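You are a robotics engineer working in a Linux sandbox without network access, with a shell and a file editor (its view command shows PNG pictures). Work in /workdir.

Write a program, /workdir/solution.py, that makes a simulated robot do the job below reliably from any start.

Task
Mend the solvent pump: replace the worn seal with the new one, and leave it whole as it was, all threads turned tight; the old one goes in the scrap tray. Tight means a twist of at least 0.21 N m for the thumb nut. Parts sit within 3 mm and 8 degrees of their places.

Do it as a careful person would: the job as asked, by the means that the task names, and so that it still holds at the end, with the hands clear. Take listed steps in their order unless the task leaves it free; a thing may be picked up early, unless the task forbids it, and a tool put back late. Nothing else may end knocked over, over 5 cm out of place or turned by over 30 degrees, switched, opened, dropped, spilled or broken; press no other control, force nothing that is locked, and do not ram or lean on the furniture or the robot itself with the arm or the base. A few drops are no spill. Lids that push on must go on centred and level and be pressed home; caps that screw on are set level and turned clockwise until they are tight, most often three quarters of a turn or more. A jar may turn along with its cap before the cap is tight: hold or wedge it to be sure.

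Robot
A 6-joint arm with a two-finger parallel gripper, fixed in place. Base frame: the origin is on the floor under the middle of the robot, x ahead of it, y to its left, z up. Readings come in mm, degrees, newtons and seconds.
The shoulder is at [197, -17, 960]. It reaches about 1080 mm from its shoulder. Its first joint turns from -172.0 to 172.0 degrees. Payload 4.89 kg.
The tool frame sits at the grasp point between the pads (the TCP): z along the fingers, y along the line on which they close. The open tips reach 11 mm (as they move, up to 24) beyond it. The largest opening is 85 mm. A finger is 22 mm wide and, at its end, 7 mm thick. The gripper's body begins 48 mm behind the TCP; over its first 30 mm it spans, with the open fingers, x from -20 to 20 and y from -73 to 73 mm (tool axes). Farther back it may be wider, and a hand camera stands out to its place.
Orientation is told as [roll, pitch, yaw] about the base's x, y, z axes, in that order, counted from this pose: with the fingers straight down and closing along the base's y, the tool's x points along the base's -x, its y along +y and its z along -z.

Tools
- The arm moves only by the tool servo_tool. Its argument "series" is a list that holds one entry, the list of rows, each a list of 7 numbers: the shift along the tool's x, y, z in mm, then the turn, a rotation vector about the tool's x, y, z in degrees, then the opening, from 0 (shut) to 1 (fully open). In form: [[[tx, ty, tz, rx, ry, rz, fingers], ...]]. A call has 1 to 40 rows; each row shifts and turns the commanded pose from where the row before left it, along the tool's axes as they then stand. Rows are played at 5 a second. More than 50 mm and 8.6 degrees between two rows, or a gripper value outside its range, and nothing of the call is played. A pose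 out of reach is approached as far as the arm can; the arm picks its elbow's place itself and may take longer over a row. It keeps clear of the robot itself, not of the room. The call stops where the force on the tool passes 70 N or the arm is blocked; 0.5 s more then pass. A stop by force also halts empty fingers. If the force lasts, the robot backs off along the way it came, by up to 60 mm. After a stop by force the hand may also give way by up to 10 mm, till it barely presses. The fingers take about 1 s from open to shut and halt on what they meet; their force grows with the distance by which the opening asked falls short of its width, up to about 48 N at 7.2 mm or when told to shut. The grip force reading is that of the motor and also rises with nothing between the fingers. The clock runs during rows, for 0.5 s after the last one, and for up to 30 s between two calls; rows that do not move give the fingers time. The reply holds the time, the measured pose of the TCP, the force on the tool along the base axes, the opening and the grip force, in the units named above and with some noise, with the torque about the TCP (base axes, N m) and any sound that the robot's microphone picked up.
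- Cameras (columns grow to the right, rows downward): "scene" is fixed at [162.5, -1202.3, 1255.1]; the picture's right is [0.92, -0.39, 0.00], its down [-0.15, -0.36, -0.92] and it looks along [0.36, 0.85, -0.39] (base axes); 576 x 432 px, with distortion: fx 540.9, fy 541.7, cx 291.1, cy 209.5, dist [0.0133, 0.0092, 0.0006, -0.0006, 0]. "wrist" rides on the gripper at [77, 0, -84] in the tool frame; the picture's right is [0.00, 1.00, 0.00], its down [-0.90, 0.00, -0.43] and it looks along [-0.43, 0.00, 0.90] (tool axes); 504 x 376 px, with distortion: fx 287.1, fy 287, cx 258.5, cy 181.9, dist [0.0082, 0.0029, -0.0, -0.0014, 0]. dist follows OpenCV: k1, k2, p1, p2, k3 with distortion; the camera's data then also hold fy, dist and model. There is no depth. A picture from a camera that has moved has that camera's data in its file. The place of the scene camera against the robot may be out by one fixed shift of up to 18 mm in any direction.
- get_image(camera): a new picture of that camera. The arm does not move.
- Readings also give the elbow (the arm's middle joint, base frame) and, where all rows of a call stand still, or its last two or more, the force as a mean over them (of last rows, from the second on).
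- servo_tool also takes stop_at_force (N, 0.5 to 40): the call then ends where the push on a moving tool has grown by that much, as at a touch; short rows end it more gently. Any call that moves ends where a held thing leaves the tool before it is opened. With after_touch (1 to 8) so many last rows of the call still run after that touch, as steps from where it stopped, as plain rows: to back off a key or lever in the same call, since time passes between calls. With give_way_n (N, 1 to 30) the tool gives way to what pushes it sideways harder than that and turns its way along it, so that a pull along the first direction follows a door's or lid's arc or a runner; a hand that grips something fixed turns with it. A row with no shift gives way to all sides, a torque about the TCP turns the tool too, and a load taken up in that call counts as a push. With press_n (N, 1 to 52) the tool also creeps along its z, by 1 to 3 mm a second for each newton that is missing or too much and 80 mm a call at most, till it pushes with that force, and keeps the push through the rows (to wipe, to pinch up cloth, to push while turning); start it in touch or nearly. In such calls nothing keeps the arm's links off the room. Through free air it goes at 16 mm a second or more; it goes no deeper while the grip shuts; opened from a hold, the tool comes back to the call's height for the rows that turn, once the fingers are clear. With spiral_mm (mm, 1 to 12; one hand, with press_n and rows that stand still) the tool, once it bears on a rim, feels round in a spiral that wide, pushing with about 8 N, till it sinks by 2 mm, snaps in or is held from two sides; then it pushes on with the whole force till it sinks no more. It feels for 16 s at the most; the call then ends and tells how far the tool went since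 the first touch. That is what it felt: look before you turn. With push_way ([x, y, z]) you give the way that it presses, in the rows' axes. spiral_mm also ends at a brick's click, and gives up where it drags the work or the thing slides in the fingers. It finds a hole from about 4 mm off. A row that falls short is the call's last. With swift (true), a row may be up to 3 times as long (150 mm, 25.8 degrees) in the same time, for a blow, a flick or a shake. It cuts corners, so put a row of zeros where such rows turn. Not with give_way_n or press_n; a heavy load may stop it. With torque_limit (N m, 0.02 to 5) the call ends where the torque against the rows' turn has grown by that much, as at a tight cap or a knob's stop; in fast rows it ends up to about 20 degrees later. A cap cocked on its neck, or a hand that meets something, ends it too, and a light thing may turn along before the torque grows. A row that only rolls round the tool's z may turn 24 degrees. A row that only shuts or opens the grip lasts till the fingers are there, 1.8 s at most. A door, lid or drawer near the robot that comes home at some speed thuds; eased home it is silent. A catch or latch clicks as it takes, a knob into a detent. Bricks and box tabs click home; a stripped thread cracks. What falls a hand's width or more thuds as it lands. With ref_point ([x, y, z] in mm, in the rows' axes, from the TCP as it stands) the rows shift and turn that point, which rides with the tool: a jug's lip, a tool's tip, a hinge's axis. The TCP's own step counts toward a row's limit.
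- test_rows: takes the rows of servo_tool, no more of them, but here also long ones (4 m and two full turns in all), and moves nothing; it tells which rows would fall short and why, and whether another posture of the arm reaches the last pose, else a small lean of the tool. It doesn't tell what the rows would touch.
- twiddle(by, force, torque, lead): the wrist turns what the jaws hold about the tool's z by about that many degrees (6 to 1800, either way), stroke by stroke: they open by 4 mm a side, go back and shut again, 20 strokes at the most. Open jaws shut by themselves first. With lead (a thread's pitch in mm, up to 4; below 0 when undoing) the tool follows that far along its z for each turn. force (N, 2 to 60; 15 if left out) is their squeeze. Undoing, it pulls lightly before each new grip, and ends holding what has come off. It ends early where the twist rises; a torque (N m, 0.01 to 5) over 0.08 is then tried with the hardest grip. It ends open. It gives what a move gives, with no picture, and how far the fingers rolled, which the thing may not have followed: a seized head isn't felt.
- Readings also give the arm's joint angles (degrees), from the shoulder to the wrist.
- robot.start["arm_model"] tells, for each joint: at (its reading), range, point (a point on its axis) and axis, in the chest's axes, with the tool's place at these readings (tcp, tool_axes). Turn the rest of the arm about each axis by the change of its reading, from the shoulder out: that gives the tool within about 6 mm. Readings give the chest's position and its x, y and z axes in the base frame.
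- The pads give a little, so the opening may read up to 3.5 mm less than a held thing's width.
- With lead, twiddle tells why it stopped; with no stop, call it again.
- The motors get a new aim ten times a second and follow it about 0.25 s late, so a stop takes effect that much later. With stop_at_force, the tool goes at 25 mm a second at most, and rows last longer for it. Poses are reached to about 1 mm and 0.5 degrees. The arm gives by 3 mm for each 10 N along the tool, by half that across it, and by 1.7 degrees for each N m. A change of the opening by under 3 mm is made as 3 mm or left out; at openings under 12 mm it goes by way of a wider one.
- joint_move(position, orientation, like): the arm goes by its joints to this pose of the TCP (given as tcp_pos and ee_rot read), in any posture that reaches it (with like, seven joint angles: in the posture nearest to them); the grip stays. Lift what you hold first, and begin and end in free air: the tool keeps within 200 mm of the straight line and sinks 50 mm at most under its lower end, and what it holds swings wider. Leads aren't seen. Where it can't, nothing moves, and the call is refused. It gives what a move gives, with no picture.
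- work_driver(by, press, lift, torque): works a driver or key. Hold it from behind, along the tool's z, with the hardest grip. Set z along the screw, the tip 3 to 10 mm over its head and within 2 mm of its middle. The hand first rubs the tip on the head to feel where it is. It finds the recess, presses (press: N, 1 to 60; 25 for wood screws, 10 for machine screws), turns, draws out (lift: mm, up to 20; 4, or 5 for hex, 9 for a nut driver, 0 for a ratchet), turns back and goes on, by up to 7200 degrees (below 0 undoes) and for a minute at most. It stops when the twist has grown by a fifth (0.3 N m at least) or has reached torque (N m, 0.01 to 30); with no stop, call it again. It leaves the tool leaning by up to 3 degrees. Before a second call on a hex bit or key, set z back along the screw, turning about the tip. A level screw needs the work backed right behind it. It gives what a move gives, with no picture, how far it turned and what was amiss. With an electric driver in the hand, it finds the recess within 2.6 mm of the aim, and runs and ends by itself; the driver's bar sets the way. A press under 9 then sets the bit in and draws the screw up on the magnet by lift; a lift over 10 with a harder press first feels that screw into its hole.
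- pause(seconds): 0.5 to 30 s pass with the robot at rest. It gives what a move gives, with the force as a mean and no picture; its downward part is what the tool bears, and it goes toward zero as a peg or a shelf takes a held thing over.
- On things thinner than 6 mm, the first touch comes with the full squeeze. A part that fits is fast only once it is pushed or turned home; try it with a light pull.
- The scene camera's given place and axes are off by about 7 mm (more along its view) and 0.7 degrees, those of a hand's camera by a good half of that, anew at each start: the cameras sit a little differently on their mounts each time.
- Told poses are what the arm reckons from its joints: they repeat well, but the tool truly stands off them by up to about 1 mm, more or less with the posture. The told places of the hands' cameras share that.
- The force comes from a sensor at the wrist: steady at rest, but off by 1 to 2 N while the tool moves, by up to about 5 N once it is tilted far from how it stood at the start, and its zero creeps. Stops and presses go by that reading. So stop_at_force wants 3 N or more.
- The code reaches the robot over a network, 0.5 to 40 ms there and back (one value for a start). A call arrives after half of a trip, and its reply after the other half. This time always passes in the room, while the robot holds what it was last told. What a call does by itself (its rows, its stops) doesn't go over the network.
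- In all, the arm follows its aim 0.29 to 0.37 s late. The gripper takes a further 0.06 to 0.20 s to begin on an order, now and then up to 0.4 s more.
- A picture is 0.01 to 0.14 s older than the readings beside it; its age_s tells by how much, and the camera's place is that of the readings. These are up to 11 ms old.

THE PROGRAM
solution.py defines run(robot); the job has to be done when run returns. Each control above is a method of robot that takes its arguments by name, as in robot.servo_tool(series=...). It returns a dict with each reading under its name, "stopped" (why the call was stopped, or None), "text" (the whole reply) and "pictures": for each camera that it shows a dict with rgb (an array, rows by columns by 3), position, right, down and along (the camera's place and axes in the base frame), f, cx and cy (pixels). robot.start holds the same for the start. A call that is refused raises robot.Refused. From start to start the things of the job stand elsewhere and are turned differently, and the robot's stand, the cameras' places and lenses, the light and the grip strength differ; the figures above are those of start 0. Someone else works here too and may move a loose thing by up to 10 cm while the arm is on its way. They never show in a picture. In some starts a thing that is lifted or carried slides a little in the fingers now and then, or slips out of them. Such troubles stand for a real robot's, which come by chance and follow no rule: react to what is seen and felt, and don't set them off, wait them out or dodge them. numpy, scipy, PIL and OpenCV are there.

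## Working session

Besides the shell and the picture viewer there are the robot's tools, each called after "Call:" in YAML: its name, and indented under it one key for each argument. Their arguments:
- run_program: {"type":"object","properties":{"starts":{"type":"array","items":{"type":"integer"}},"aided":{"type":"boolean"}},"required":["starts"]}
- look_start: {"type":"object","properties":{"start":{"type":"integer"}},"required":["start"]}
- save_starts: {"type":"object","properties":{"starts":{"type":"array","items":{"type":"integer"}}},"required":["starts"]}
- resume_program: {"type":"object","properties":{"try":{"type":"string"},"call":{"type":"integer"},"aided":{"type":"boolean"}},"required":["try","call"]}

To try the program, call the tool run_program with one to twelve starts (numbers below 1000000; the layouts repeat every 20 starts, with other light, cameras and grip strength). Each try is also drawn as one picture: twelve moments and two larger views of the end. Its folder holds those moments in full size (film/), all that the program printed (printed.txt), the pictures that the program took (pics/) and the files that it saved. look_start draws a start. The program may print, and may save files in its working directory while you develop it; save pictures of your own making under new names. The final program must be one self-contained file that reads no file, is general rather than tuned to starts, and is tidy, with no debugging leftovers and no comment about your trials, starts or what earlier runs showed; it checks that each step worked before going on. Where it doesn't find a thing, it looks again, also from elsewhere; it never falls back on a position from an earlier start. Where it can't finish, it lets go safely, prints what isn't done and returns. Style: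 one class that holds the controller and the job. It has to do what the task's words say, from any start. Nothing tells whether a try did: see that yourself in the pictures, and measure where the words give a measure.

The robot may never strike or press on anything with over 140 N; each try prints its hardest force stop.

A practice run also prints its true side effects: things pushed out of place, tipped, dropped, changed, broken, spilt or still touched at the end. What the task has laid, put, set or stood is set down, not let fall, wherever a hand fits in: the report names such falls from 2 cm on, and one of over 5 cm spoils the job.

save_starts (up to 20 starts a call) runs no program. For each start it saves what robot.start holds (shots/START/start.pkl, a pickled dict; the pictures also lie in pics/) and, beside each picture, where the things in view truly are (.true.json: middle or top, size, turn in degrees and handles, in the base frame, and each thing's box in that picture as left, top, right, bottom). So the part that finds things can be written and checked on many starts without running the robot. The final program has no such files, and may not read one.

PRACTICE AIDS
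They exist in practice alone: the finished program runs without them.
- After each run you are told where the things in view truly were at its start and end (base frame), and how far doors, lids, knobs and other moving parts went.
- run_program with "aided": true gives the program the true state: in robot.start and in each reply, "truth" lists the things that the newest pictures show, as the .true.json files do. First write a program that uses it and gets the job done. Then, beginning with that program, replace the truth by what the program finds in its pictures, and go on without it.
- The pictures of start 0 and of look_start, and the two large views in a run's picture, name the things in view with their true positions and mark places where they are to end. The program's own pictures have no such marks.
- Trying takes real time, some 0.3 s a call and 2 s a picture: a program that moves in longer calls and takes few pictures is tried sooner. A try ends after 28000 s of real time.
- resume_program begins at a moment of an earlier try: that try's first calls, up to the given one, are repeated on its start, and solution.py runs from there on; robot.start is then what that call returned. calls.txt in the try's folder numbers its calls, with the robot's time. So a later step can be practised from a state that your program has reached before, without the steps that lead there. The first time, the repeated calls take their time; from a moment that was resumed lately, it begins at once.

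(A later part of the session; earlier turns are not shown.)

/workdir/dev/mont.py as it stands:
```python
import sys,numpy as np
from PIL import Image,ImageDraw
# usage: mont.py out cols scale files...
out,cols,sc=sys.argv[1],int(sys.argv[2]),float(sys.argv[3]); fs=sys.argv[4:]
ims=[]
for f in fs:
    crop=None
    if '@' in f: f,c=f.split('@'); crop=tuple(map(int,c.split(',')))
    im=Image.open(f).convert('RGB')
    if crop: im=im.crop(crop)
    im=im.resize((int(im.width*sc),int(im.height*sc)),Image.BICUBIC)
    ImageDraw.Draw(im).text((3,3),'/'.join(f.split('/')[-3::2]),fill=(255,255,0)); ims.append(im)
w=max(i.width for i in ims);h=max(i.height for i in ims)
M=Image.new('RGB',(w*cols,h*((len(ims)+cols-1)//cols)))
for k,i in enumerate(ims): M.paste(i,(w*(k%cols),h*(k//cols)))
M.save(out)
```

```bash
cd /workdir && sed -n 330,740p dev/src.py
```

```text
    """Those of a thing's edges that show to an eye at this point of the thing's own frame."""
    along, one, other = np.einsum("nk,njk->jn", unit(eye - edges[:, 0]), edges[:, 1:])
    rounded = abs((edges[:, 2] * edges[:, 3]).sum(1) - 0.9) < 0.09
    return edges[np.where(rounded, one * other < 0, np.maximum(one, other) > 0.22) & (abs(along) < 0.75)]


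def fit_part(views, part, place, frame, slack, search=0, axes=np.eye(3)):
    """Refines a part's place and frame; the slack is for shifts along the given axes and for turns about them."""
    edges = [showing(part.edges, (view.eye - place) @ frame) for view in views]

    def pose(values):
        return place + axes @ values[:3], turned(axes @ values[3:]) @ frame

    def draw(values):
        return [drawn(view, shown, *pose(values)) for view, shown in zip(views, edges)]

    match, values = fit_edges(draw, np.zeros(6), np.array(slack), search)
    return SimpleNamespace(match=match, edges=sum(map(len, edges)), place=pose(values)[0], frame=pose(values)[1])


def outline_of(part, pose):
    """The points on a part's edges, where it has the place and frame of a pose."""
    return pose.place + part.edges[:, 0] @ pose.frame.T


def middle_of(part, pose):
    return pose.place + pose.frame @ up(part.middle)


def likeness(views, part, middles, frames):
    """How well the part's outline, in each of many poses, divides its colour from the surroundings."""
    body = part.body[::2]
    points, outward = body[:, 0] - up(part.middle), body[:, 2] + body[:, 3]
    inner, outer = (middles[:, None] + shell @ frames.transpose(0, 2, 1)
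                    for shell in (points * (part.core, part.core, 1) - 0.8 * outward, points + 1.8 * outward))
    score = 1.0
    for view in views:
        eyes = np.einsum("nk,nkj->nj", view.eye - middles, frames)
        outline = (eyes @ body[:, 2].T) * (eyes @ body[:, 3].T) < 0
        inside, outside = (sample(view.colours[part.colour], project(view, shell)) for shell in (inner, outer))
        score = score * (0.1 + np.average(inside * (1 - outside), 1, outline + 1e-6))
    return score ** (1 / len(views))


def likely_middles(views, part, points):
    """Up to three of the points, well apart, at which the views agree on a patch of the part's colour and size."""
    score, found = 0.0, []
    for view in views:
        size = part.radius * view.lens[0, 0] / (view.eye[2] - points[:, 2].min())
        near, far = (cv2.GaussianBlur(view.colours[part.colour], (0, 0), share * size) for share in (0.5, 1.4))
        score = score + sample(near - far, project(view, points)) / len(views)
    while len(found) < 3 and score.max() > 0.12:
        found.append(points[score.argmax()])
        score[np.linalg.norm(points - found[-1], axis=1) < 2 * part.radius + part.half_length] = 0.0
    return found


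def likely_pose(views, part, middle, frame, resting):
    """Breeds poses from one, level with it if the part is resting; gives the likeness, middle and frame of the best."""
    chance = np.random.default_rng(0)
    middles, frames = middle[None], frame[None]
    spread = np.array([part.radius + part.half_length, part.radius, part.radius]) / 3
    for count, shift, tilt, turn in [(1000, 1, 0, 180)] + [(160, *0.85 ** n * np.r_[1, 5, 12]) for n in range(14)]:
        parents = chance.integers(len(middles), size=count)
        shifts, tilts, turns = chance.normal(size=(3, count, 3))
        tried = turned(turns * up(turn)) @ frames[parents] @ turned(tilts * tilt * (not resting))
        shifts = np.einsum("njk,nk->nj", tried, shifts * shift * spread) * (1, 1, not resting)
        middles, frames = np.vstack([middles, middles[parents] + shifts]), np.vstack([frames, tried])
        score = likeness(views, part, middles, frames)
        best = np.argsort(-score)[:20]
        middles, frames = middles[best], frames[best]
    return score.max(), middles[0], frames[0]


def fit_tumbled(views, part, near, level):
    """Fits for a part near a point: flat or on its side, either way round, resting on a level or propped up."""
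    def on_level_at(middle, frame):
        return np.r_[middle[:2], level - ((part.edges[:, 0] - up(part.middle)) @ frame[2]).min()]

    fits = []
    for posture, resting in product((np.eye(3), turned((90, 0, 0))), (True, False)):
        score, middle, found = likely_pose(views, part, on_level_at(near, posture) if resting else near, posture, resting)
        for flip in (0, 180)[:1 + part.sided] if score > 0.35 else ():
            frame = found @ turned((flip, 0, 0))
            place = (on_level_at(middle, frame) if resting else middle) - frame @ up(part.middle)
            for slack in (PROPPED, LYING)[:1 + resting]:
                fits.append(fit_part(views, part, place, frame, slack, 3))
                fits[-1].resting, fits[-1].likeness = slack == LYING, score
    return [fit for fit in fits if outline_of(part, fit)[:, 2].min() > level - 2.5]


def merit(part, fit):
    """How good a fit for a tumbled part is; of two alike, one that rests, or points as expected, is likelier."""
    return (fit.match + 0.3 * fit.likeness + 0.08 * fit.resting + 0.2 * np.log(fit.edges)
            + 0.02 * fit.frame[:, 2] @ part.frame[:, 2])


# ---------------------------------------------------------------- the controller and the job

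class PumpMender:
    def __init__(self, robot):
        self.robot = robot
        self.now = robot.start
        self.pivot = np.add(robot.start["chest position"], robot.start["arm_model"]["point"][0])
        self.aim, self.aim_axes, self.lean = self.position(), self.axes(), 0.0
        self.opening = robot.start["finger_gap"]
        self.held = None
        self.mount = np.zeros(6)
        self.origin = up(USUAL_BENCH_HEIGHT)
        self.heading = 0.0
        self.bare = np.zeros(MAP_SIZE, bool)
        self.nuts = [self.make_part("right thumb nut", NUT, side=-1), self.make_part("left thumb nut", NUT, side=1)]
        self.bar = self.make_part("clamp bar", BAR)
        self.head = self.make_part("pump head", HEAD)
        self.worn_seal = self.make_part("worn seal", WORN_SEAL)
        self.new_seal = self.make_part("new seal", NEW_SEAL, on_pump=False)
        self.tray = self.make_part("scrap tray", TRAY, on_pump=False)
        self.parts = [*self.nuts, self.bar, self.head, self.worn_seal, self.new_seal]

    @staticmethod
    def make_part(name, kind, side=0, on_pump=True):
        """A tumbled part is one that may not stand upright on the bench."""
        return SimpleNamespace(name=name, side=side, on_pump=on_pump, tumbled=False, place=None, frame=np.eye(3),
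                               **kind)

    # ------------------------------------------------------------ the arm's reach

    def polar(self, point):
        """The bearing and distance of a point from the first joint's axis."""
        x, y = (point - self.pivot)[:2]
        return np.degrees(np.arctan2(y, x)), np.hypot(x, y)

    def arm_bearing(self, point):
        """The bearing of the arm when its wrist is over a point."""
        bearing, distance = self.polar(point)
        return bearing - np.degrees(np.arcsin(min(1.0, ARM_OFFSET / distance)))

    def wrist_angle(self, point, yaw):
        """The last joint's angle for a yaw of the hand over a point, and so also the yaw for such an angle."""
        return wrap(self.arm_bearing(point) - yaw)

    def overreach(self, point):
        """By how much a point lies beyond what the arm reaches with the fingers straight down."""
        level = np.sqrt(ARM_LENGTH ** 2 - (point[2] + WRIST_LENGTH - self.pivot[2]) ** 2) + WRIST_OFFSET
        return self.polar(point)[1] - np.hypot(level, ARM_OFFSET)

    def suits_arm(self, point, yaw, lean):
        """Whether the arm can take a pose, with its wrist clear of the pump and of the leaflet."""
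        if abs(self.wrist_angle(point, yaw)) > 165 - abs(lean):
            return False
        if not lean:
            return True
        back = hand_frame(yaw, lean)[:, 2]
        outer = point + WRIST_LENGTH * back
        side = hand_frame(self.arm_bearing(outer))[:, 1]
        inner = outer - WRIST_OFFSET * unit(np.cross(side, back))
        joints = np.array([(point + outer) / 2, outer, inner, inner - ARM_OFFSET * side])
        return (280 < self.polar(joints[-1])[1] < ARM_LENGTH - 60 and self.pump_clearance(joints).min() > 70
                and self.local(joints)[:, 0].max() < LEAFLET_DEPTH)

    # ------------------------------------------------------------ moving

    def position(self):
        return np.array(self.now["tcp_pos"], float)

    def axes(self):
        return Rotation.from_euler("xyz", self.now["ee_rot"], degrees=True).as_matrix() @ FINGERS_DOWN

    def row(self, shift=(0, 0, 0), turn=(0, 0, 0)):
        return [*map(float, shift), *map(float, turn), min(1.0, self.opening / FULL_OPENING)]

    def roll_rows(self, angle, pitch=0.0):
        """Rows that roll the hand clockwise, seen from above, following a thread of this pitch."""
        count = int(abs(angle) // 23.5) + 1
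        return [self.row(up(pitch * angle / 360 / count), up(angle / count))] * count

    def servo(self, rows, **options):
        """Plays rows and keeps track of the commanded pose and of the held part; tells whether it was stopped."""
        self.now = self.robot.servo_tool(series=[rows], **options)
        stopped = self.now["stopped"] or ""
        for row in rows:
            self.aim, self.aim_axes = self.aim + self.aim_axes @ row[:3], self.aim_axes @ turned(row[3:6])
        give = 0.0 if stopped or "press_n" in options else 0.6 + np.abs(self.now["force"]) * (0.15, 0.15, 0.3)
        self.aim = self.position() + np.clip(self.aim - self.position(), -give, give)
        if stopped or np.linalg.norm(turn_of(self.aim_axes.T @ self.axes())) > 0.8:
            self.aim_axes = self.axes()
        if self.held and ("left the tool" in stopped or self.now["finger_gap"] < self.held.gap - 3):
            part, self.held = self.held.part, None
            part.on_pump, part.tumbled, part.place = False, True, self.above(self.position(), 0)
            raise Mishap(f"the {part.name} slipped out of the fingers")
        return bool(stopped)

    def move(self, point, yaw=None, step=40.0, **options):
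        """Goes straight to a point, turning and leaning the hand on the way; tells whether something stopped it."""
        start, start_axes = self.aim, self.aim_axes
        yaw = heading_of(start_axes) if yaw is None else yaw
        spin = wrap(yaw - heading_of(start_axes))
        wrist = self.now["joint angles"][-1] + wrap(self.polar(point)[0] - self.polar(start)[0]) - spin
        if abs(wrist) > 172:
            spin += 360 * round((wrist - self.wrist_angle(point, yaw)) / 360)
        tilt = turn_of(start_axes.T @ turned(up(-spin)) @ hand_frame(yaw, self.lean) @ FINGERS_DOWN)
        count = int(max(np.linalg.norm(point - start) / step, (abs(spin) + np.linalg.norm(tilt)) / 8)) + 1
        poses = [(start + share * (point - start), turned(up(share * spin)) @ start_axes @ turned(share * tilt))
                 for share in np.linspace(0, 1, count + 1)]
        rows = [self.row((there - here) @ axes, turn_of(axes.T @ next_axes))
                for (here, axes), (there, next_axes) in zip(poses, poses[1:])] + [self.row()]
        return any(self.servo(rows[first:first + 40], **options) for first in range(0, len(rows), 40))

    def go(self, point, yaw=None, step=40.0, **options):
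        """Moves through what should be free air, and makes sure that the hand got there."""
        for _ in range(3):
            if self.move(point, yaw, step, **options):
                raise Mishap("the hand met something on its way")
            if np.linalg.norm(self.position() - point) < 2.5:
                return
        raise Mishap("the hand fell short of its aim")

    def above(self, point, height=CARRY_HEIGHT):
        return np.array([point[0], point[1], self.origin[2] + height])

    def rise(self):
        """Goes straight up to the carrying height; a part is drawn off the pump gently, and let go if it sticks."""
        if self.held and self.pump_clearance(self.above(self.aim, 0)) < 0:
            part = self.held.part
            clear = self.above(self.aim, (STUD_TOP if part.tumbled else part.entry) + part.hold + 6)
            if self.aim[2] < clear[2] - 3 and self.move(clear, step=4, stop_at_force=20):
                part.tumbled = True
                self.release()
                raise Mishap(f"the {part.name} sticks on the pump")
        if self.aim[2] < self.origin[2] + CARRY_HEIGHT - 3:
            self.go(self.above(self.aim), step=20 if self.held else 40)

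    def travel(self, point, yaw, height=CARRY_HEIGHT, lean=0.0):
        """Goes up out of the way, then across to a height over a point."""
        self.rise()
        step = 25 if self.held else 40
        if self.lean:
            self.lean = 0.0
            self.go(self.within_reach(self.aim), step=step)
        point = self.above(point, height)
        self.go(self.within_reach(point), yaw, step)
        if lean:
            self.lean = lean
            self.go(point, yaw, step)

    def within_reach(self, point):
        return point - hand_frame(self.polar(point)[0]) @ (max(0.0, self.overreach(point)), 0, 0)

    def set_jaws(self, opening):
        self.opening = opening
        self.servo([self.row()])

    def check_grip(self, part, width):
        if abs(self.now["finger_gap"] - width + 0.5) > 2.5:
            raise Mishap(f"the fingers did not close on the {part.name}")

    def grip(self, part, width):
        """Closes the jaws on a part and notes its pose in the hand's frame."""
        self.set_jaws(width - part.squeeze)
        self.check_grip(part, width)
        hand = self.axes() @ FINGERS_DOWN
        self.held = SimpleNamespace(part=part, gap=self.now["finger_gap"],
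                                    place=(part.place - self.position()) @ hand, frame=hand.T @ part.frame)
        part.on_pump = False

    def release(self):
        held, self.held = self.held, None
        self.set_jaws(held.gap + JAW_PLAY)

    # ------------------------------------------------------------ the pump's frame and the room round it

    def frame(self):
        return hand_frame(self.heading)

    def at(self, u, v, height=0.0):
        """A point of the pump's frame in the robot's."""
        return self.origin + self.frame() @ (u, v, height)

    def local(self, points):
        return (points - self.origin) @ self.frame()

    def seat_of(self, part):
        return self.at(0, part.side * STUD_SPAN, part.seat)

    def yaw_on_pump(self, part):
        """The hand's yaw for a part on the pump: except at the nuts, the fingers close across the clamp bar."""
        across = min((self.heading - 90, self.heading + 90), key=lambda yaw: abs(self.wrist_angle(self.origin, yaw)))
        return self.heading if part.side else across

    def note_seated(self, part):
        part.place, part.frame = self.seat_of(part), hand_frame(self.yaw_on_pump(part))
        part.on_pump, part.tumbled = True, False

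    def blocks(self):
        return PUMP_BLOCKS + [(0, part.side * STUD_SPAN, part.radius, part.radius + part.half_length,
                               part.seat + part.edges[:, 0, 2].max()) for part in self.parts if part.on_pump]

    def pump_clearance(self, points):
        u, v, height = np.moveaxis(self.local(points), -1, 0)
        return np.min([np.max([abs(u - at_u) - half_u, abs(v - at_v) - half_v, height - top], axis=0)
                       for at_u, at_v, half_u, half_v, top in self.blocks()], axis=0)

    def map_cells(self):
        cells = np.moveaxis(np.indices(MAP_SIZE), 0, -1) * MAP_CELL + MAP_CORNER
        return self.origin + cells @ self.frame()[:, :2].T

    def update_map(self, view):
        shown = np.zeros(view.rgb.shape[:2], np.float32)
        shown[2:int(view.lens[1, 2] + 0.07 * view.lens[1, 1]), 2:-2] = 1    # the fingers hide what lies lower down
        for u, v, half_u, half_v, top in self.blocks():
            corners = np.vstack([lattice((u - half_u - 4, u + half_u + 4), (v - half_v - 4, v + half_v + 4), height)
                                 for height in (0, top)])
            outline = project(view, self.origin + corners @ self.frame().T)
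            cv2.fillConvexPoly(shown, cv2.convexHull(outline.astype(np.int32)), 0)
        cells = self.map_cells()
        pixels = project(view, cells)
        seen = sample(shown, pixels) > 0.9
        self.bare[seen] = sample(cv2.medianBlur(view.colours["bench"], 5), pixels)[seen] > 0.4

    def others(self, part):
        """Points on the edges of all known things but this part."""
        return np.vstack([outline_of(thing, thing) for thing in (*self.parts, self.tray) if thing is not part])

    def clearance(self, points, part):
        """How far points are from the pump and from all else on the bench but a part, taken as a steep heap."""
        cells, own, others = self.map_cells(), outline_of(part, part), self.others(part)
        others = others[self.local(others)[:, 2] < 45]
        bare = self.bare | (self.pump_clearance(cells) < 20)
        bare |= KDTree(own[:, :2]).query(cells[..., :2])[0] < 0.6 * min(np.ptp(own[:, 2]), 45) + 8
        bare &= KDTree(others[:, :2]).query(cells[..., :2], distance_upper_bound=4)[0] > 3
        distance = MAP_CELL * (distance_transform_edt(bare) - distance_transform_edt(~bare))
        local = self.local(points)
        heap = sample(distance, (local[..., 1::-1] - MAP_CORNER[::-1]) / MAP_CELL, -100.0) + 0.4 * local[..., 2]
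        return np.minimum(heap, self.pump_clearance(points))

    # ------------------------------------------------------------ looking

    def picture(self, camera="wrist"):
        return make_view(self.robot.get_image(camera=camera)["pictures"][camera])

    def look(self):
        """A view from the hand's camera; with an empty hand it also brings the map of the bare bench up to date."""
        view = remounted(self.picture(), self.mount)
        if not self.held:
            self.update_map(view)
        return view

    def look_from(self, point, yaw, height=CARRY_HEIGHT):
        """A view from over a point, or from as near to that as the arm gets."""
        self.rise()
        if not self.held:
            self.opening = FULL_OPENING
        hand = self.above(point, 0) + hand_outline(FULL_OPENING) @ hand_frame(yaw).T
        if self.local(hand)[:, 0].max() > LEAFLET_DEPTH + 70:
            height = max(height, LEAFLET_HEIGHT)
        while self.pump_clearance(hand + up(height)).min() < 20:
            height += 10
        self.travel(point, yaw, max(height, CARRY_HEIGHT))
        if height < CARRY_HEIGHT:
            self.go(self.above(self.aim, height))
        return self.look()

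    def lookouts(self):
        """Points and yaws from which the whole bench round the pump is seen."""
        return [(self.at(u, v), self.heading + turn) for u, v, turn in
                ((0, 0, 0), (130, 160, 0), (110, -160, 0), (60, 260, 90), (40, -260, -90), (30, 0, 90), (30, 0, -90))]

    def sight(self, thing, view, around, reach):
        """Looks in a view for a thing that stands on the bench; notes its pose and tells whether it is there."""
        found = []
        for score, place, heading in candidates(view, thing.probes, thing.headings, self.above(around, 0), reach, 15):
            if score > 0.3 and self.pump_clearance(place) > 5:
                fit = fit_part([view], thing, place, hand_frame(heading), LYING, 5)
                if fit.match > 0.4:
                    found.append((score * fit.match - np.linalg.norm((place - around)[:2]) / 1000, fit))
        if not found:
            return False
        fit = max(found, key=lambda item: item[0])[1]
        thing.place = fit.place
        if thing.half_length:
            thing.frame = hand_frame(heading_of(fit.frame) + 180 * (fit.frame[:, 0] @ thing.frame[:, 0] < 0))
        return True

    def find(self, thing):
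        """Looks for a standing thing where it was last seen, and then all over the bench."""
        if thing.place is not None:
            for height, turn in ((CARRY_HEIGHT, 0), (CARRY_HEIGHT + 70, -90)):
                if self.sight(thing, self.look_from(thing.place, self.heading + turn, height), thing.place, 130):
                    return
        for point, yaw in self.lookouts():
            if self.sight(thing, self.look_from(point, yaw, SURVEY_HEIGHT), self.origin, 520):
                return
        thing.tumbled = thing.place is not None
        raise Mishap(f"the {thing.name} is nowhere to be seen")

    def best_fit(self, part, around, reach, height):
        """Looks at a point from three sides; gives the best pose for a tumbled part within reach of it, if any."""
        yaws = [self.wrist_angle(around, wrist) for wrist in np.copysign(115, self.now["joint angles"][-1]) * np.r_[1, 0, -1]]
        views = [self.look_from(around - height / 4 * hand_frame(yaw)[:, 0], yaw, height) for yaw in yaws]
        steps = np.arange(-reach, reach + 1, 5)
        points = self.above(around, 0) + np.vstack([lattice(steps, steps, level) for level in range(6, 150, 5)])
        gap, others = self.pump_clearance(points), KDTree(self.others(part))
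        points = points[(gap > 3) & ((gap < 30) | (self.local(points)[:, 2] < 40))]
        points = points[others.query(points, distance_upper_bound=12)[0] > 11]
        fits = [fit for middle in likely_middles(views, part, points)
                for fit in fit_tumbled(views, part, middle, self.origin[2])
                if fit.match > 0.35 and others.query(middle_of(part, fit))[0] > 8]
        return max(fits, key=lambda fit: merit(part, fit), default=None)

    def examine(self, part):
        """Finds where and how a tumbled part has come to rest."""
```

```bash
cd /workdir && sed -n 740,1130p dev/src.py
```

```text
        """Finds where and how a tumbled part has come to rest."""
        self.robot.pause(seconds=2)
        for around in [part.place] + [point for point, _ in self.lookouts()[:5]]:
            rough = self.best_fit(part, around, 220, CARRY_HEIGHT + 70)
            middle = rough and middle_of(part, rough)
            fit = rough and self.best_fit(part, middle, 40, self.local(middle)[2] + 85)
            if fit:
                part.place, part.frame = fit.place, fit.frame
                part.tumbled = not fit.resting or tilt_of(fit.frame) > 5
                return
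        raise Mishap(f"the {part.name} is nowhere to be seen")

    def is_seated(self, part):
        """Whether a view from one side or another shows a part on its seat."""
        seat, yaw = self.seat_of(part), self.yaw_on_pump(part)
        for turn in (0, -90):
            view = self.look_from(seat - 30 * hand_frame(self.heading + turn)[:, 0], self.heading + turn)
            fit = fit_part([view], part, seat, hand_frame(yaw), SEATED, 3)
            if fit.match > 0.55 and abs(fit.place[2] - seat[2]) < 3:
                return True
        return False

    def held_offset(self):
        """From the TCP to the underside of the held part, as the camera sees it now."""
        part, hand = self.held.part, self.axes() @ FINGERS_DOWN
        expected = self.position() + hand @ self.held.place
        fit = fit_part([self.look()], part, expected, hand, HELD, 12, hand)
        if fit.match < 0.4:
            return expected - self.position()
        if tilt_of(hand.T @ fit.frame) > 5:
            raise Mishap(f"the {part.name} hangs askew in the fingers")
        return fit.place - self.position()

    # ------------------------------------------------------------ finding the pump

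    def pump_guesses(self, view):
        found = candidates(view, PUMP_PROBES, range(0, 360, 4), self.above(self.pivot, 0), 1100, 80)
        return [(score, place, heading + 180 * (abs(wrap(heading - self.polar(place)[0])) > 90))
                for score, place, heading in found]

    def swing_to(self, point, yaw):
        """Goes round the robot, high up, to a point that may lie far off."""
        (start, near), (end, far) = self.polar(self.aim), self.polar(point)
        for share in np.linspace(0, 1, int(abs(end - start) // 50) + 2)[1:]:
            waypoint = self.pivot + hand_frame(start + share * (end - start)) @ (near + share * (far - near), 0, 0)
            self.travel(waypoint, yaw - (1 - share) * (end - start), SURVEY_HEIGHT)

    def find_pump(self):
        """Tries what looks like the pump in the scene picture, then all round the robot; gives a view of it."""
        self.set_jaws(FULL_OPENING)
        guesses = [(place - hand_frame(heading) @ (40, 0, 0), heading)
                   for _, place, heading in self.pump_guesses(self.picture("scene"))[:2]]
        guesses += [(self.pivot + hand_frame(bearing) @ (560, 0, 0), bearing) for bearing in range(-100, 101, 25)]
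        for point, yaw in guesses:
            if self.polar(point)[1] > 300 and self.overreach(self.above(point, SURVEY_HEIGHT)) < 0:
                self.swing_to(point, yaw)
                view = self.picture()
                for score, place, heading in self.pump_guesses(view)[:1]:
                    if score > 0.15:
                        self.origin, self.heading = place, heading
                        return view
        raise Mishap("the pump is nowhere to be seen")

    def fit_pump(self, views):
        """Fits the pump's place and heading, and with them how the camera truly sits on the hand."""
        def draw(values):
            return [drawn(remounted(view, values[3:]), PUMP_EDGES, self.above(values, 0), hand_frame(values[2]))
                    for view in views]

        slack = np.array([10, 10, 5, 4, 4, 4, 0.5, 0.5, 0.5])
        fits = []
        for depth, turn in product((0, -7, 7, -14, 14), (0, -3, 3, -6, 6)):
            fits.append(fit_edges(draw, np.r_[self.origin[:2], self.heading + turn, 0, 0, depth, 0, 0, 0], slack, 24))
            if fits[-1][0] > 0.8:
                break
        match, values = max(fits, key=lambda fit: fit[0])
        if match < 0.65:
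            raise Mishap("the close views do not match the pump")
        self.origin, self.heading, self.mount = self.above(values, 0), values[2], values[3:]

    def measure_pump(self):
        """Finds the pump, looks at it from three sides, and feels the height of a stud."""
        views = [self.find_pump()]
        for wrist in (105, 0, -105):
            self.travel(self.origin, self.wrist_angle(self.origin, wrist))
            views.append(self.picture())
        self.fit_pump(views)
        self.opening = 0.0
        stud = self.at(0, -STUD_SPAN, STUD_TOP + 24)
        self.travel(stud, self.heading)
        self.go(stud + up(12), stop_at_force=4)
        if not self.move(stud - up(15), step=1.5, stop_at_force=4):
            raise Mishap("the stud is not where it was seen")
        self.origin = self.origin + up(self.position()[2] - stud[2])
        self.rise()
        self.fit_pump(views)
        for part in self.parts:
            if part.on_pump:
                self.note_seated(part)

    def survey(self):
        """Maps the bench and makes sure that the new seal and the tray are there."""
        views = [self.look_from(point, yaw, SURVEY_HEIGHT) for point, yaw in self.lookouts()[:3]]
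        for thing in (self.new_seal, self.tray):
            if not any(self.sight(thing, view, self.origin, 520) for view in views):
                self.find(thing)

    # ------------------------------------------------------------ handling parts on the bench

    def touchdown(self, hand):
        """Where the TCP is, from a spot on the bench, when the held part or a fingertip comes down on it."""
        points = np.vstack([outline_of(self.held.part, self.held), hand_outline(self.held.gap)]) @ hand.T
        middle = hand @ middle_of(self.held.part, self.held)
        return -np.array([middle[0], middle[1], points[:, 2].min()])

    def parking_place(self):
        """The bare spot nearest to the pump with room for the held part and the hand, the yaw for it,
        and the lean that brings the part most nearly upright."""
        part = self.held.part
        lean = min(LEANS, key=lambda lean: tilt_of(hand_frame(0, lean) @ self.held.frame) + abs(lean) / 4)
        leans = {lean, -30 * np.sign(lean)}
        spots = self.origin + lattice(range(10, 241, 10), range(-360, 361, 10), 0) @ self.frame().T
        spots = spots[[self.polar(spot)[1] > 330 and self.overreach(spot) < -100 for spot in spots]]
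        yaws = self.heading + np.array(range(0, 360, 30) if lean else (0, 90, -90))
        shapes = []
        for yaw in yaws:
            footprint = lattice((-part.half_length, 0, part.half_length), (0,), 0) @ hand_frame(yaw).T
            hands = [self.touchdown(hand_frame(yaw, each)) + hand_outline(self.held.gap + JAW_PLAY) @ hand_frame(yaw, each).T
                     for each in leans]
            shapes.append(np.vstack([footprint] + hands))
        room = self.clearance(spots[:, None, None] + np.array(shapes), part)
        room = np.minimum(room[..., :3].min(-1) - part.radius - 45, room[..., 3:].min(-1) - 20)
        cost = np.linalg.norm(spots - self.at(40, 0), axis=1)[:, None] - 10 * np.minimum(room, 0)
        cost += abs(wrap(yaws - heading_of(self.aim_axes))) / 10
        for spot, yaw in zip(*np.unravel_index(np.argsort(cost, axis=None), cost.shape)):
            if all(self.suits_arm(spots[spot] + up(part.hold), yaws[yaw], each) for each in leans):
                return spots[spot], yaws[yaw], lean
        raise Mishap(f"there is no room on the bench for the {part.name}")

    def set_down(self, spot, yaw, lean):
        """Lowers the held part until it stands, and lets go."""
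        part, hand = self.held.part, hand_frame(yaw, lean)
        standing = spot + self.touchdown(hand)
        self.travel(standing, yaw, lean=lean)
        self.go(standing + up(26), step=25)
        if not self.move(standing - up(12), step=3, stop_at_force=4):
            raise Mishap(f"nothing took the weight of the {part.name}")
        if self.position()[2] > standing[2] + 10:
            self.bare &= np.linalg.norm(self.map_cells() - spot, axis=-1) > 20
            raise Mishap(f"something lies where the {part.name} was to go")
        part.place, part.frame = standing + hand @ self.held.place, hand @ self.held.frame
        part.tumbled = part.tumbled or bool(lean)
        self.release()

    def park(self):
        """Sets the held part down on the bare bench; a bar that stands on its edge is then tipped flat."""
        part = self.held.part
        self.set_down(*self.parking_place())
        if part is self.bar and abs(part.frame[2, 1]) > 0.7:
            self.go(self.above(self.aim, FINGER_REACH + 20), step=10)
            self.move(self.aim + 24 * self.aim_axes[:, 1], step=4, stop_at_force=10)
        self.rise()

    def best_grasp(self, part):
        """The grasp that holds a part squarely and most nearly upright, and leaves the hand room."""
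        middle, outline = middle_of(part, part), outline_of(part, part)
        axis = part.frame[:, 0 if part.half_length else 2]
        along = axis if part.tumbled else part.frame[:, 0]
        heading = np.degrees(np.arctan2(along[1], along[0]))
        grasps = []
        for turn, lean in product(range(-180, 180, 10), LEANS):
            hand = hand_frame(heading + turn, lean)
            width = np.ptp(outline @ hand[:, 1])
            if 0.1 < abs(axis @ hand[:, 1]) < 0.99 or width > 70 or not self.suits_arm(middle, heading + turn, lean):
                continue
            if part.half_length:
                width = part.height if abs(part.frame[:, 2] @ hand[:, 1]) > 0.7 else 2 * part.radius
            centre = middle + hand[:, 1] * (np.ptp(outline @ hand[:, 1]) / 2 + ((outline - middle) @ hand[:, 1]).min())
            askew = tilt_of(hand.T @ part.frame) * (part is not self.worn_seal)
            for aside in (0, -5, 5, -10, 10):
                corner = middle[2] + aside * hand[2, 0] - FINGER_WIDTH / 2 * abs(hand[2, 0])
                back = max(part.hold - part.middle, FINGER_REACH + (outline[:, 2].min() + 2.4 - corner) / hand[2, 2])
                cost = askew + 15 * bool(lean) + abs(turn) / 60 + abs(aside) + 2 * max(0.0, back - 20.5) ** 2
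                grasps.append(SimpleNamespace(point=centre + hand @ (aside, 0, back), yaw=heading + turn, lean=lean,
                                              hand=hand, width=width, cost=cost,
                                              opening=np.ptp(outline @ hand[:, 1]) + JAW_PLAY))
        if not grasps:
            raise Mishap(f"the {part.name} lies where the hand cannot take it")
        hands = np.array([grasp.point + hand_outline(grasp.opening) @ grasp.hand.T for grasp in grasps])
        room = self.clearance(hands, part).min(1)
        cost = [grasp.cost for grasp in grasps] - np.clip(room, 2, 12) - 12 * np.minimum(room, 2)
        return grasps[cost.argmin()]

    def pick_up(self, part):
        """Takes a loose part; a standing one is looked at once more just before the fingers go down round it."""
        standing = not part.tumbled
        self.find(part) if standing else self.examine(part)
        grasp = self.best_grasp(part)
        point, yaw, back = grasp.point, grasp.yaw, grasp.hand[:, 2]
        self.opening = grasp.opening
        self.travel(point + back * (part.height + 35), yaw, lean=grasp.lean)
        self.go(point + back * (part.height + 35))
        if standing:
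            place, heading = part.place, heading_of(part.frame)
            if not self.sight(part, self.look(), place, 10):
                raise Mishap(f"the {part.name} is no longer where it was")
            point, yaw = point + part.place - place, yaw + heading_of(part.frame) - heading
        self.go(point + back * (part.height + 12), yaw)
        if self.move(point, step=5, stop_at_force=6) and np.linalg.norm(self.position() - point) > 5:
            raise Mishap(f"the fingers met something on their way to the {part.name}")
        self.grip(part, grasp.width)

    def take(self, part):
        """Gets a part into the hand, from its seat or from wherever it lies."""
        if part.tumbled and self.is_seated(part):
            self.note_seated(part)
        self.pull_off(part) if part.on_pump else self.pick_up(part)
        self.rise()

    def take_upright(self, part):
        """Takes a part; a tumbled one is laid down anew, each time more upright, until it stands."""
        for _ in range(ATTEMPTS):
            self.take(part)
            if not part.tumbled and not self.lean:
                return
            self.park()
        raise Mishap(f"the {part.name} will not stand upright")

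    # ------------------------------------------------------------ taking the pump apart

    def stroke(self, nut, height, angle, pull=0.0, **options):
        """Lets go of a nut, winds the wrist back, grips it again at a height and turns it; tells if it was stopped."""
        self.opening = 2 * nut.radius + 12
        rows = [self.row(), self.row((self.seat_of(nut) + up(height) - self.aim) @ self.aim_axes)]
        self.servo(rows + self.roll_rows(-np.sign(angle) * STROKE / 2 - self.now["joint angles"][-1]) + [self.row()])
        self.opening = 2 * nut.radius - nut.squeeze
        rows = [self.row()] + self.roll_rows(angle, PITCH) + [self.row(up(-pull)), self.row()]
        stopped = self.servo(rows, **options)
        self.check_grip(nut, 2 * nut.radius - 0.5)
        return stopped

    def unscrew(self, nut):
        """Turns a nut anticlockwise, stroke by stroke, until it follows a light pull."""
        for count in range(12):
            height = nut.hold + min(THREAD_LENGTH, count * PITCH * STROKE / 360)
            self.stroke(nut, height, -STROKE, pull=4.0)
            if self.position()[2] - self.seat_of(nut)[2] - height > 3.5:
                nut.place = self.position() - up(nut.hold)
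                return
            self.servo([self.row(up(4.0))])
        raise Mishap(f"the {nut.name} does not come off its stud")

    def reach_for(self, part, yaw):
        """Brings the open fingers down round a part that sits on the pump."""
        point = self.seat_of(part) + up(part.hold)
        self.rise()
        self.opening = 2 * part.radius + JAW_PLAY
        self.travel(point, yaw)
        self.go(point + up(min(part.height, 30) + 14))
        self.go(point, step=5, stop_at_force=6)

    def pull_off(self, part):
        self.reach_for(part, self.yaw_on_pump(part))
        if part.side:
            self.unscrew(part)
        self.grip(part, 2 * part.radius)

    def take_off(self, part):
        self.look_from(self.at(40, 0), self.heading, SURVEY_HEIGHT)
        self.take(part)
        self.park()

    def in_tray(self, seal):
        """Whether a view from one side or another shows the seal inside the tray."""
        for turn in (0, -90):
            view = self.look_from(self.tray.place, self.heading + turn, CARRY_HEIGHT + 30)
            if self.sight(self.tray, view, self.tray.place, 130):
                floor = self.tray.place + lattice(range(-44, 45, 2), range(-30, 31, 2), 10) @ self.tray.frame.T
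                disc = np.vstack([circle(radius, 12) for radius in (7, 10)])
                covered = sample(view.colours[seal.colour], project(view, floor[:, None] + disc)).mean(1)
                if covered.max() > 0.5:
                    seal.place = floor[covered.argmax()] - up(6)
                    return True
        return False

    def scrap(self, seal):
        if seal.tumbled and self.in_tray(seal):
            return
        self.find(self.tray)
        self.take(seal)
        bearing = self.polar(self.tray.place)[0]
        lean = np.degrees(np.arcsin(np.clip(self.overreach(self.above(self.tray.place)) / WRIST_LENGTH, 0, 0.5)))
        self.set_down(self.tray.place + up(4), bearing if lean else self.heading, lean)
        seal.tumbled = True
        if not self.in_tray(seal):
            raise Mishap(f"the {seal.name} is not in the tray")

    # ------------------------------------------------------------ putting it together

    def insert(self, seat):
        """Lowers the held part on to its seat, feeling round for the hole wherever it catches."""
        part = self.held.part
        yaw = self.yaw_on_pump(part)
        self.travel(seat, yaw)
        home = seat - self.held_offset()
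        self.go(home + up(self.origin[2] + part.entry + 6 - seat[2]), yaw, step=20)
        for _ in range(4):
            stopped = self.move(home - up(10), yaw, step=2, stop_at_force=5)
            if stopped and self.position()[2] < home[2] + 4:
                return
            if not stopped:
                break
            self.servo([self.row()] * 3, press_n=8, spiral_mm=4)
            home[:2] = self.position()[:2]
        raise Mishap(f"the {part.name} does not go on")

    def run_down(self, nut):
        """Turns a nut that rests on its thread clockwise until it meets the bar."""
        for count in range(12):
            height = nut.hold + max(0.0, THREAD_LENGTH - count * PITCH * STROKE / 360)
            if self.stroke(nut, height, STROKE, torque_limit=0.15):
                self.set_jaws(2 * nut.radius + JAW_PLAY)
                return
        raise Mishap(f"the {nut.name} does not run down its thread")

    def put_on(self, part):
        self.take_upright(part)
        self.insert(self.seat_of(part) + up(THREAD_LENGTH if part.side else 0))
        self.note_seated(part)
        self.release()
        if part.side:
            self.run_down(part)
        if not self.is_seated(part):
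            raise Mishap(f"the {part.name} does not sit right")

    def tighten(self, nut):
        """With the hardest grip, turns a nut on in small steps until it holds against the twist."""
        self.reach_for(nut, self.wrist_angle(self.seat_of(nut), -60))
        resting, tight_steps = self.now["wrist_torque"][2], 0
        self.set_jaws(12)
        self.check_grip(nut, 2 * nut.radius - 0.5)
        for _ in range(60):
            self.servo(self.roll_rows(3.0) + [self.row()])
            tight_steps += self.now["wrist_torque"][2] - resting > TIGHT
            if tight_steps == 3:
                self.set_jaws(2 * nut.radius + JAW_PLAY)
                return
        raise Mishap(f"the {nut.name} does not get tight")

    # ------------------------------------------------------------ the job

    def recover(self):
        """Gets back to an empty hand, clear of everything."""
        if self.held:
            self.rise()
            self.park()
        elif self.aim[2] < self.origin[2] + CARRY_HEIGHT - 3:
            if self.opening < self.now["finger_gap"] - 2:
                self.set_jaws(self.now["finger_gap"] + JAW_PLAY)
            self.rise()

    def withdraw(self):
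        self.travel(self.aim, heading_of(self.aim_axes), SURVEY_HEIGHT)

    def persist(self, action, *things):
        """Tries a step until it works, clearing up after each mishap; tells whether it did."""
        for _ in range(ATTEMPTS):
            try:
                self.recover()
                action(*things)
                return True
            except (Mishap, self.robot.Refused) as mishap:
                print(f"Setback: {mishap}.")
        return False

    def mend(self):
        steps = [("find the pump", self.measure_pump), ("find the new seal and the scrap tray", self.survey)]
        steps += [(f"take off the {part.name}", self.take_off, part) for part in (*self.nuts, self.bar, self.head)]
        steps += [("put the worn seal in the scrap tray", self.scrap, self.worn_seal)]
        steps += [(f"put on the {part.name}", self.put_on, part)
                  for part in (self.new_seal, self.head, self.bar, *self.nuts)]
        steps += [(f"tighten the {nut.name}", self.tighten, nut) for nut in self.nuts]
        while steps and self.persist(*steps[0][1:]):
            steps.pop(0)
        self.persist(self.withdraw)
        print("Not done: " + "; ".join(step[0] for step in steps) + "." if steps else "The pump is mended.")


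def run(robot):
    PumpMender(robot).mend()
```

```bash
cd /workdir && cat dev/aid.py dev/lab2.py dev/lg.sh dev/data.py dev/show.py; cat /tmp/t14.py /tmp/t15.py; ls runs
```

```text
# ======================= dev harness (not part of the final program)
import json, traceback
_log = open('log.txt', 'w')
_meta = open('meta.jsonl', 'w')
_fits = open('fits.jsonl', 'w')
def L(*a): _log.write(' '.join(map(str, a)) + '\n'); _log.flush()
def r1(x): return np.round(np.array(x, float), 1).tolist()
NAMES = ('thumb nut', 'clamp bar', 'pump head', 'new seal', 'worn seal', 'scrap tray')
class Proxy:
    def __init__(s, robot): s._r = robot; s.n = 0; s.start = robot.start; s.Refused = robot.Refused; s.truth = []; s.job = None; s.pics = []
    def __getattr__(s, name):
        def call(**k):
            r = getattr(s._r, name)(**k); s.n += 1
            if name == 'get_image':
                s.truth = [t for t in r.get('truth', []) if t['name'] in NAMES]
                j = s.job; s.pics.append((s.n, s.truth))
                _meta.write(json.dumps(dict(n=s.n, cam=k['camera'], mount=list(j.mount), origin=list(j.origin), heading=float(j.heading), held=j.held and j.held.part.name,
                    tcp=j.now['tcp_pos'], rot=j.now['ee_rot'], gap=j.now['finger_gap'], step=j.step, truth=s.truth)) + '\n'); _meta.flush()
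                L(f'#{s.n} PIC', ' '.join(f"{t['name'].replace(' ','_')}{[int(c) for c in t['centre']]}y{t['yaw']:.0f}t{t['tilt']}" for t in s.truth))
            else:
                o = {a: b for a, b in k.items() if a != 'series'}
                L(f'#{s.n}', name[:5], len(k['series'][0]) if 'series' in k else '', o or '', 't', r['time_s'], r['tcp_pos'], r['ee_rot'], 'j6', r['joint angles'][-1], 'F', r.get('mean force', r['force']), 'Tz', r['wrist_torque'][2], 'gap', r['finger_gap'], r['grasp_force'], (r['stopped'] or '')[:110],
                  *[l for l in r['text'].splitlines() if any(w in l.lower() for w in ('sound', 'thud', 'click', 'crack', 'microphone', 'spiral', 'sank'))][:2])
            return r
        return call
class Dev(PumpMender):
    step = ''
    def persist(self, action, *things):
        self.step = action.__name__ + ' ' + ' '.join(t.name for t in things); L('=====', self.step)
        return super().persist(action, *things)
    def fit_pump(self, views):
        super().fit_pump(views); L('PUMP', r1(self.origin), round(self.heading, 2), np.round(self.mount, 2))
    def sight(self, part, view, around, reach):
        ok = super().sight(part, view, around, reach)
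        T = [np.array(t['centre'][:2]) for t in self.robot.truth if t['name'] in part.name]
        e = min((part.place[:2] - t for t in T), key=np.linalg.norm) if ok and T else None
        L('SIGHT', part.name, 'reach', reach, ok, r1(part.place) if ok else '', round(heading_of(part.frame), 1), 'err', r1(e) if e is not None else None)
        return ok
    def held_offset(self):
        o = super().held_offset(); L('HELD', self.held.part.name, 'tool', r1(o @ self.axes()), 'expected', r1(self.held.place)); return o
    def best_grasp(self, part):
        g = super().best_grasp(part); L('GRASP', part.name, 'off', r1((g.point - middle_of(part, part)) @ g.hand), 'yaw', round(g.yaw), 'lean', g.lean, 'w', r1(g.width), 'cost', r1(g.cost),
            'room', r1(self.clearance(g.point + hand_outline(g.opening) @ g.hand.T, part).min())); return g
    def parking_place(self):
        g = super().parking_place(); L('PARK', self.held.part.name, r1(self.local(g[0])), round(g[1]), g[2]); return g
    def is_seated(self, part):
        ok = super().is_seated(part); L('SEATED', part.name, ok); return ok
    def in_tray(self, part):
        ok = super().in_tray(part); L('INTRAY', ok); return ok
    def best_fit(self, part, around, reach, height):
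        n0, prior = len(self.robot.pics), part.frame.tolist()
        f = super().best_fit(part, around, reach, height)
        P = self.robot.pics[n0:]
        T = [t for _, tr in P[::-1] for t in tr if t['name'] in part.name]
        if part.side:
            other = [o for o in self.nuts if o is not part][0]
            T = [t for t in T if np.linalg.norm(np.array(t['centre']) - middle_of(other, other)) > 9]
        t = T[0] if T else None
        err = r1(np.linalg.norm(f.place + f.frame @ up(31 if 'head' in part.name else part.height / 2) - t['centre'])) if f and t else None
        L('FIT', part.name, 'reach', reach, f and ('R' if f.resting else 'f', r1(self.local(f.place)), 'tilt', round(tilt_of(f.frame)), 'match', round(f.match, 2)), 'true tilt', t and t['tilt'], 'err', err)
        _fits.write(json.dumps(dict(name=part.name, pics=[n for n, _ in P], around=list(around), reach=reach, height=height, t=t, prior=prior,
            state={p.name: (list(p.place), p.frame.tolist(), getattr(p, 'on_pump')) for p in (*self.parts, self.tray)})) + '\n'); _fits.flush()
        return f
_print = print
def print(*a): _print(*a); L('PRINT', *a)
def run(robot):
    p = Proxy(robot); job = Dev(p); p.job = job
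    try: job.mend()
    except Exception: L(traceback.format_exc()); raise
    L('END t', job.now['time_s'])

class Lab(Dev):
    """Lets parts go on purpose during carries (safe leans only), so that the real recovery gets practice."""
    rng = None; dropped = None
    def toss(self):
        part = self.held.part; rng = self.rng
        for _ in range(200):
            p = self.at(rng.uniform(10, 110), rng.choice([-1, 1]) * rng.uniform(95, 190)); yaw = rng.uniform(-180, 180); lean = rng.choice([-45, -45, 35])
            if self.suits_arm(self.above(p, 150), yaw, lean) and KDTree(self.others(part)[:, :2]).query(p[:2])[0] > 45: break
        self.travel(p, yaw, lean=lean)
        self.go(self.above(p, 200 if part is self.bar else rng.uniform(165, 195)))
        if part is self.bar: self.servo(self.roll_rows(-np.sign(self.now['joint angles'][-1]) * rng.uniform(50, 90)))
        self.held = None; self.set_jaws(85)
        if part is self.bar: self.go(self.above(p, 200), yaw)
        part.on_pump, part.tumbled, part.place = False, True, self.above(self.position(), 0)
        L('TOSS', part.name, r1(self.local(p)), lean)
        raise Mishap('tossed on purpose')
    def take(self, part):
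        if self.rng is None:
            self.rng = np.random.default_rng(int(abs(self.robot.start['pictures']['wrist']['rgb'].astype(int).sum()))); self.dropped = set()
        super().take(part)
        if part.name not in self.dropped and self.step.startswith(('put_on', 'scrap')):
            self.dropped.add(part.name); self.toss()
Dev = Lab
#!/bin/bash
# lg.sh run [from-pattern]: the decisions of a run
sed -n "/${2:-=====}/,\$p" /workdir/runs/$1/log.txt | grep -E "^(=====|PRINT|TOSS|FIT|GRASP|PARK|SEATED|INTRAY|HELD|SIGHT.*False|END|Trace)" | cut -c1-150
import json,glob,numpy as np
from PIL import Image
def load(f):
    d=json.load(open(f[:-4]+'.json')); d['rgb']=np.array(Image.open(f).convert('RGB')); return d
def survey(i):
    d=f'/workdir/runs/{"009" if i<10 else "010"}_start{i}'
    T={}
    for t in json.load(open(d+'/truth.json')): T.setdefault(t['name'],t)
    return load(d+'/pics/000_scene.png'),[load(f) for f in sorted(glob.glob(d+'/pics/*wrist.png'))[1:]],T
def meta(run):
    return {m['n']:m for m in map(json.loads,open(f'/workdir/runs/{run}/meta.jsonl'))}
def shot_file(run,n):
    fs=[f for f in sorted(glob.glob(f'/workdir/runs/{run}/pics/*.png'),key=lambda f:int(f.split('/')[-1].split('_')[0])) if not f.split('/')[-1].startswith('000')]
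    return fs[list(meta(run)).index(n)]
def shot(run,n): return load(shot_file(run,n))
def job_at(run,n):
    """a PumpMender in the state of picture n, and the view"""
    import pickle,src,types
    i=int(run.split('start')[1])%20; M=meta(run)[n]
    m=src.PumpMender(types.SimpleNamespace(start=pickle.load(open(f'/workdir/shots/{i}/start.pkl','rb'))))
    m.origin,m.heading,m.mount=np.array(M['origin']),M['heading'],np.array(M['mount'])
    m.now=dict(m.now,tcp_pos=M['tcp'],ee_rot=M['rot'],finger_gap=M['gap'])
    return m,src.remounted(src.make_view(shot(run,n)),m.mount),M
import sys; sys.path.insert(0,'/workdir/dev')
from data import *
# usage: s.py run:n ... -> /tmp/a.png montage
import subprocess
fs=[]
for a in sys.argv[3:]:
    crop=''
    if '@' in a: a,crop=a.split('@'); crop='@'+crop
    r,n=a.split(':'); fs.append(shot_file(r,int(n))+crop)
subprocess.run(['python','/workdir/dev/mont.py','/tmp/a.png',sys.argv[1],sys.argv[2],*fs])
import os; os.environ['OMP_NUM_THREADS']='1'; os.environ['OPENBLAS_NUM_THREADS']='1'
import sys,time,pickle; sys.path.insert(0,'/workdir/dev')
from drops import *; from src import *
from multiprocessing import Pool
def one(D):
    out=[]
    for key in sys.argv[2:]:
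        if len(D[key])<3: continue
        J=[job_at(D['run'],n) for n in D[key]]; m=J[0][0]; views=[j[1] for j in J]
        part=[p for p in m.parts if p.name==D['name']][0]
        for p in m.parts: p.on_pump=False
        true=np.array(D['t']['centre']); T={(t['name'],*t['centre']) for j in J for t in j[2]['truth']}
        others=np.array([t[1:] for t in T if np.linalg.norm(np.array(t[1:])-true)>6 and t[0]!='scrap tray']).reshape(-1,3)
        around=np.mean([j[2]['tcp'] for j in J],0); t0=time.time(); R=220 if key=='wide' else 40
        P=np.vstack([lattice(np.arange(-R,R+1,5),np.arange(-R,R+1,5),h) for h in range(6,140,5)])+m.above(around,0)
        g=m.pump_clearance(P)
        P=P[(np.linalg.norm(P[:,None]-others,axis=2)>22).all(1)&(g>3)&((g<30)|(P[:,2]<m.origin[2]+40))]
        fits=[f for mid in likely_middles(views,part,P) for f in fit_tumbled(views,part,mid,m.origin[2])]
        for f in fits:
            f.err=np.linalg.norm(f.place+f.frame@up(31 if 'head' in part.name else part.height/2)-true); f.tilt=tilt_of(f.frame)
        out.append((f"{D['run'][-2:]} {D['name'][-9:]:9s} z{true[2]-740:<3.0f} t{D['t']['tilt']:<3d} {key} d{np.linalg.norm((true-around)[:2]):<3.0f} {time.time()-t0:.0f}s",fits))
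    return out
with Pool(2) as P: res=sum(P.map(one,drops(sys.argv[1])),[])
pickle.dump(res,open('/tmp/res.pkl','wb'))
import pickle
for h,fits in pickle.load(open('/tmp/res.pkl','rb')):
    fits.sort(key=lambda f:-(f.match+.08*f.resting+.3*f.likeness))
    print(h,'|',' | '.join(f"{'R' if f.resting else 'f'} s{f.likeness:.2f} m{f.match:.2f} e{f.err:<2.0f} t{f.tilt:<3.0f}" for f in fits[:3]))
002_start1
003_start0
004_start0
005_start0
006_start0
007_start0
008_start0
009_start0
009_start1
009_start2
009_start3
009_start4
009_start5
009_start6
009_start7
009_start8
009_start9
010_start10
010_start11
010_start12
010_start13
010_start14
010_start15
010_start16
010_start17
010_start18
010_start19
011_start0
011_start1
011_start10
011_start11
011_start2
011_start3
011_start4
011_start5
011_start6
011_start7
011_start8
011_start9
012_start0
012_start1
013_start12
013_start13
013_start14
013_start15
013_start16
013_start17
013_start18
013_start19
013_start2
013_start24
013_start3
013_start9
014_start40
014_start41
014_start42
014_start44
014_start45
014_start46
014_start47
014_start48
014_start50
014_start52
014_start55
014_start57
015_start60
015_start61
015_start64
015_start65
016_start60
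016_start65
```

```bash
cd /workdir && cp dev/src.py dev/src_v3b.py && dev/lg.sh 016_start65 "put_on clamp" | head -40; python dev/show.py 2 1.6 016_start65:$(grep -n "PIC" runs/016_start65/log.txt | tail -3 | head -1 | sed 's/.*#\([0-9]*\) PIC.*/\1/') 013_start2:$(grep "PIC" runs/013_start2/log.txt | sed -n 4p | sed 's/#\([0-9]*\) PIC.*/\1/')
```

```text
===== put_on clamp bar
GRASP clamp bar off [0.0, 0.0, 20.0] yaw -90 lean 0 w 28.0 cost 0.0 room 24.1
TOSS clamp bar [54.9, 169.7, 0.0] -45
PRINT Setback: tossed on purpose.
SEATED clamp bar False
FIT clamp bar reach 220 ('R', [41.6, 109.3, 0.0], 'tilt', 0, 'match', np.float32(0.99)) true tilt 180 err 1.6
FIT clamp bar reach 40 ('R', [41.3, 109.4, -0.0], 'tilt', 0, 'match', np.float32(0.95)) true tilt 180 err 1.3
GRASP clamp bar off [-0.0, 0.0, 20.0] yaw 172 lean 0 w 28.0 cost 0.0 room -2.0
PRINT Setback: the fingers met something on their way to the clamp bar.
GRASP clamp bar off [-0.0, 0.0, 20.0] yaw 172 lean 0 w 28.0 cost 0.0 room -2.0
PRINT Setback: the fingers met something on their way to the clamp bar.
GRASP clamp bar off [-0.0, 0.0, 20.0] yaw 172 lean 0 w 28.0 cost 0.0 room -2.0
SIGHT clamp bar reach 10 False  171.6 err None
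PRINT Setback: the clamp bar is no longer where it was.
SIGHT clamp bar reach 130 False  171.6 err None
GRASP clamp bar off [0.0, 0.0, 20.0] yaw 172 lean 0 w 28.0 cost 0.0 room -2.0
PRINT Setback: the fingers met something on their way to the clamp bar.
GRASP clamp bar off [0.0, 0.0, 20.0] yaw 172 lean 0 w 28.0 cost 0.0 room -2.0
SIGHT clamp bar reach 10 False  171.6 err None
PRINT Setback: the clamp bar is no longer where it was.
===== withdraw 
PRINT Not done: put on the clamp bar; put on the right thumb nut; put on the left thumb nut; tighten the right thumb nut; tighten the left thumb nut.
END t 1074.4
```

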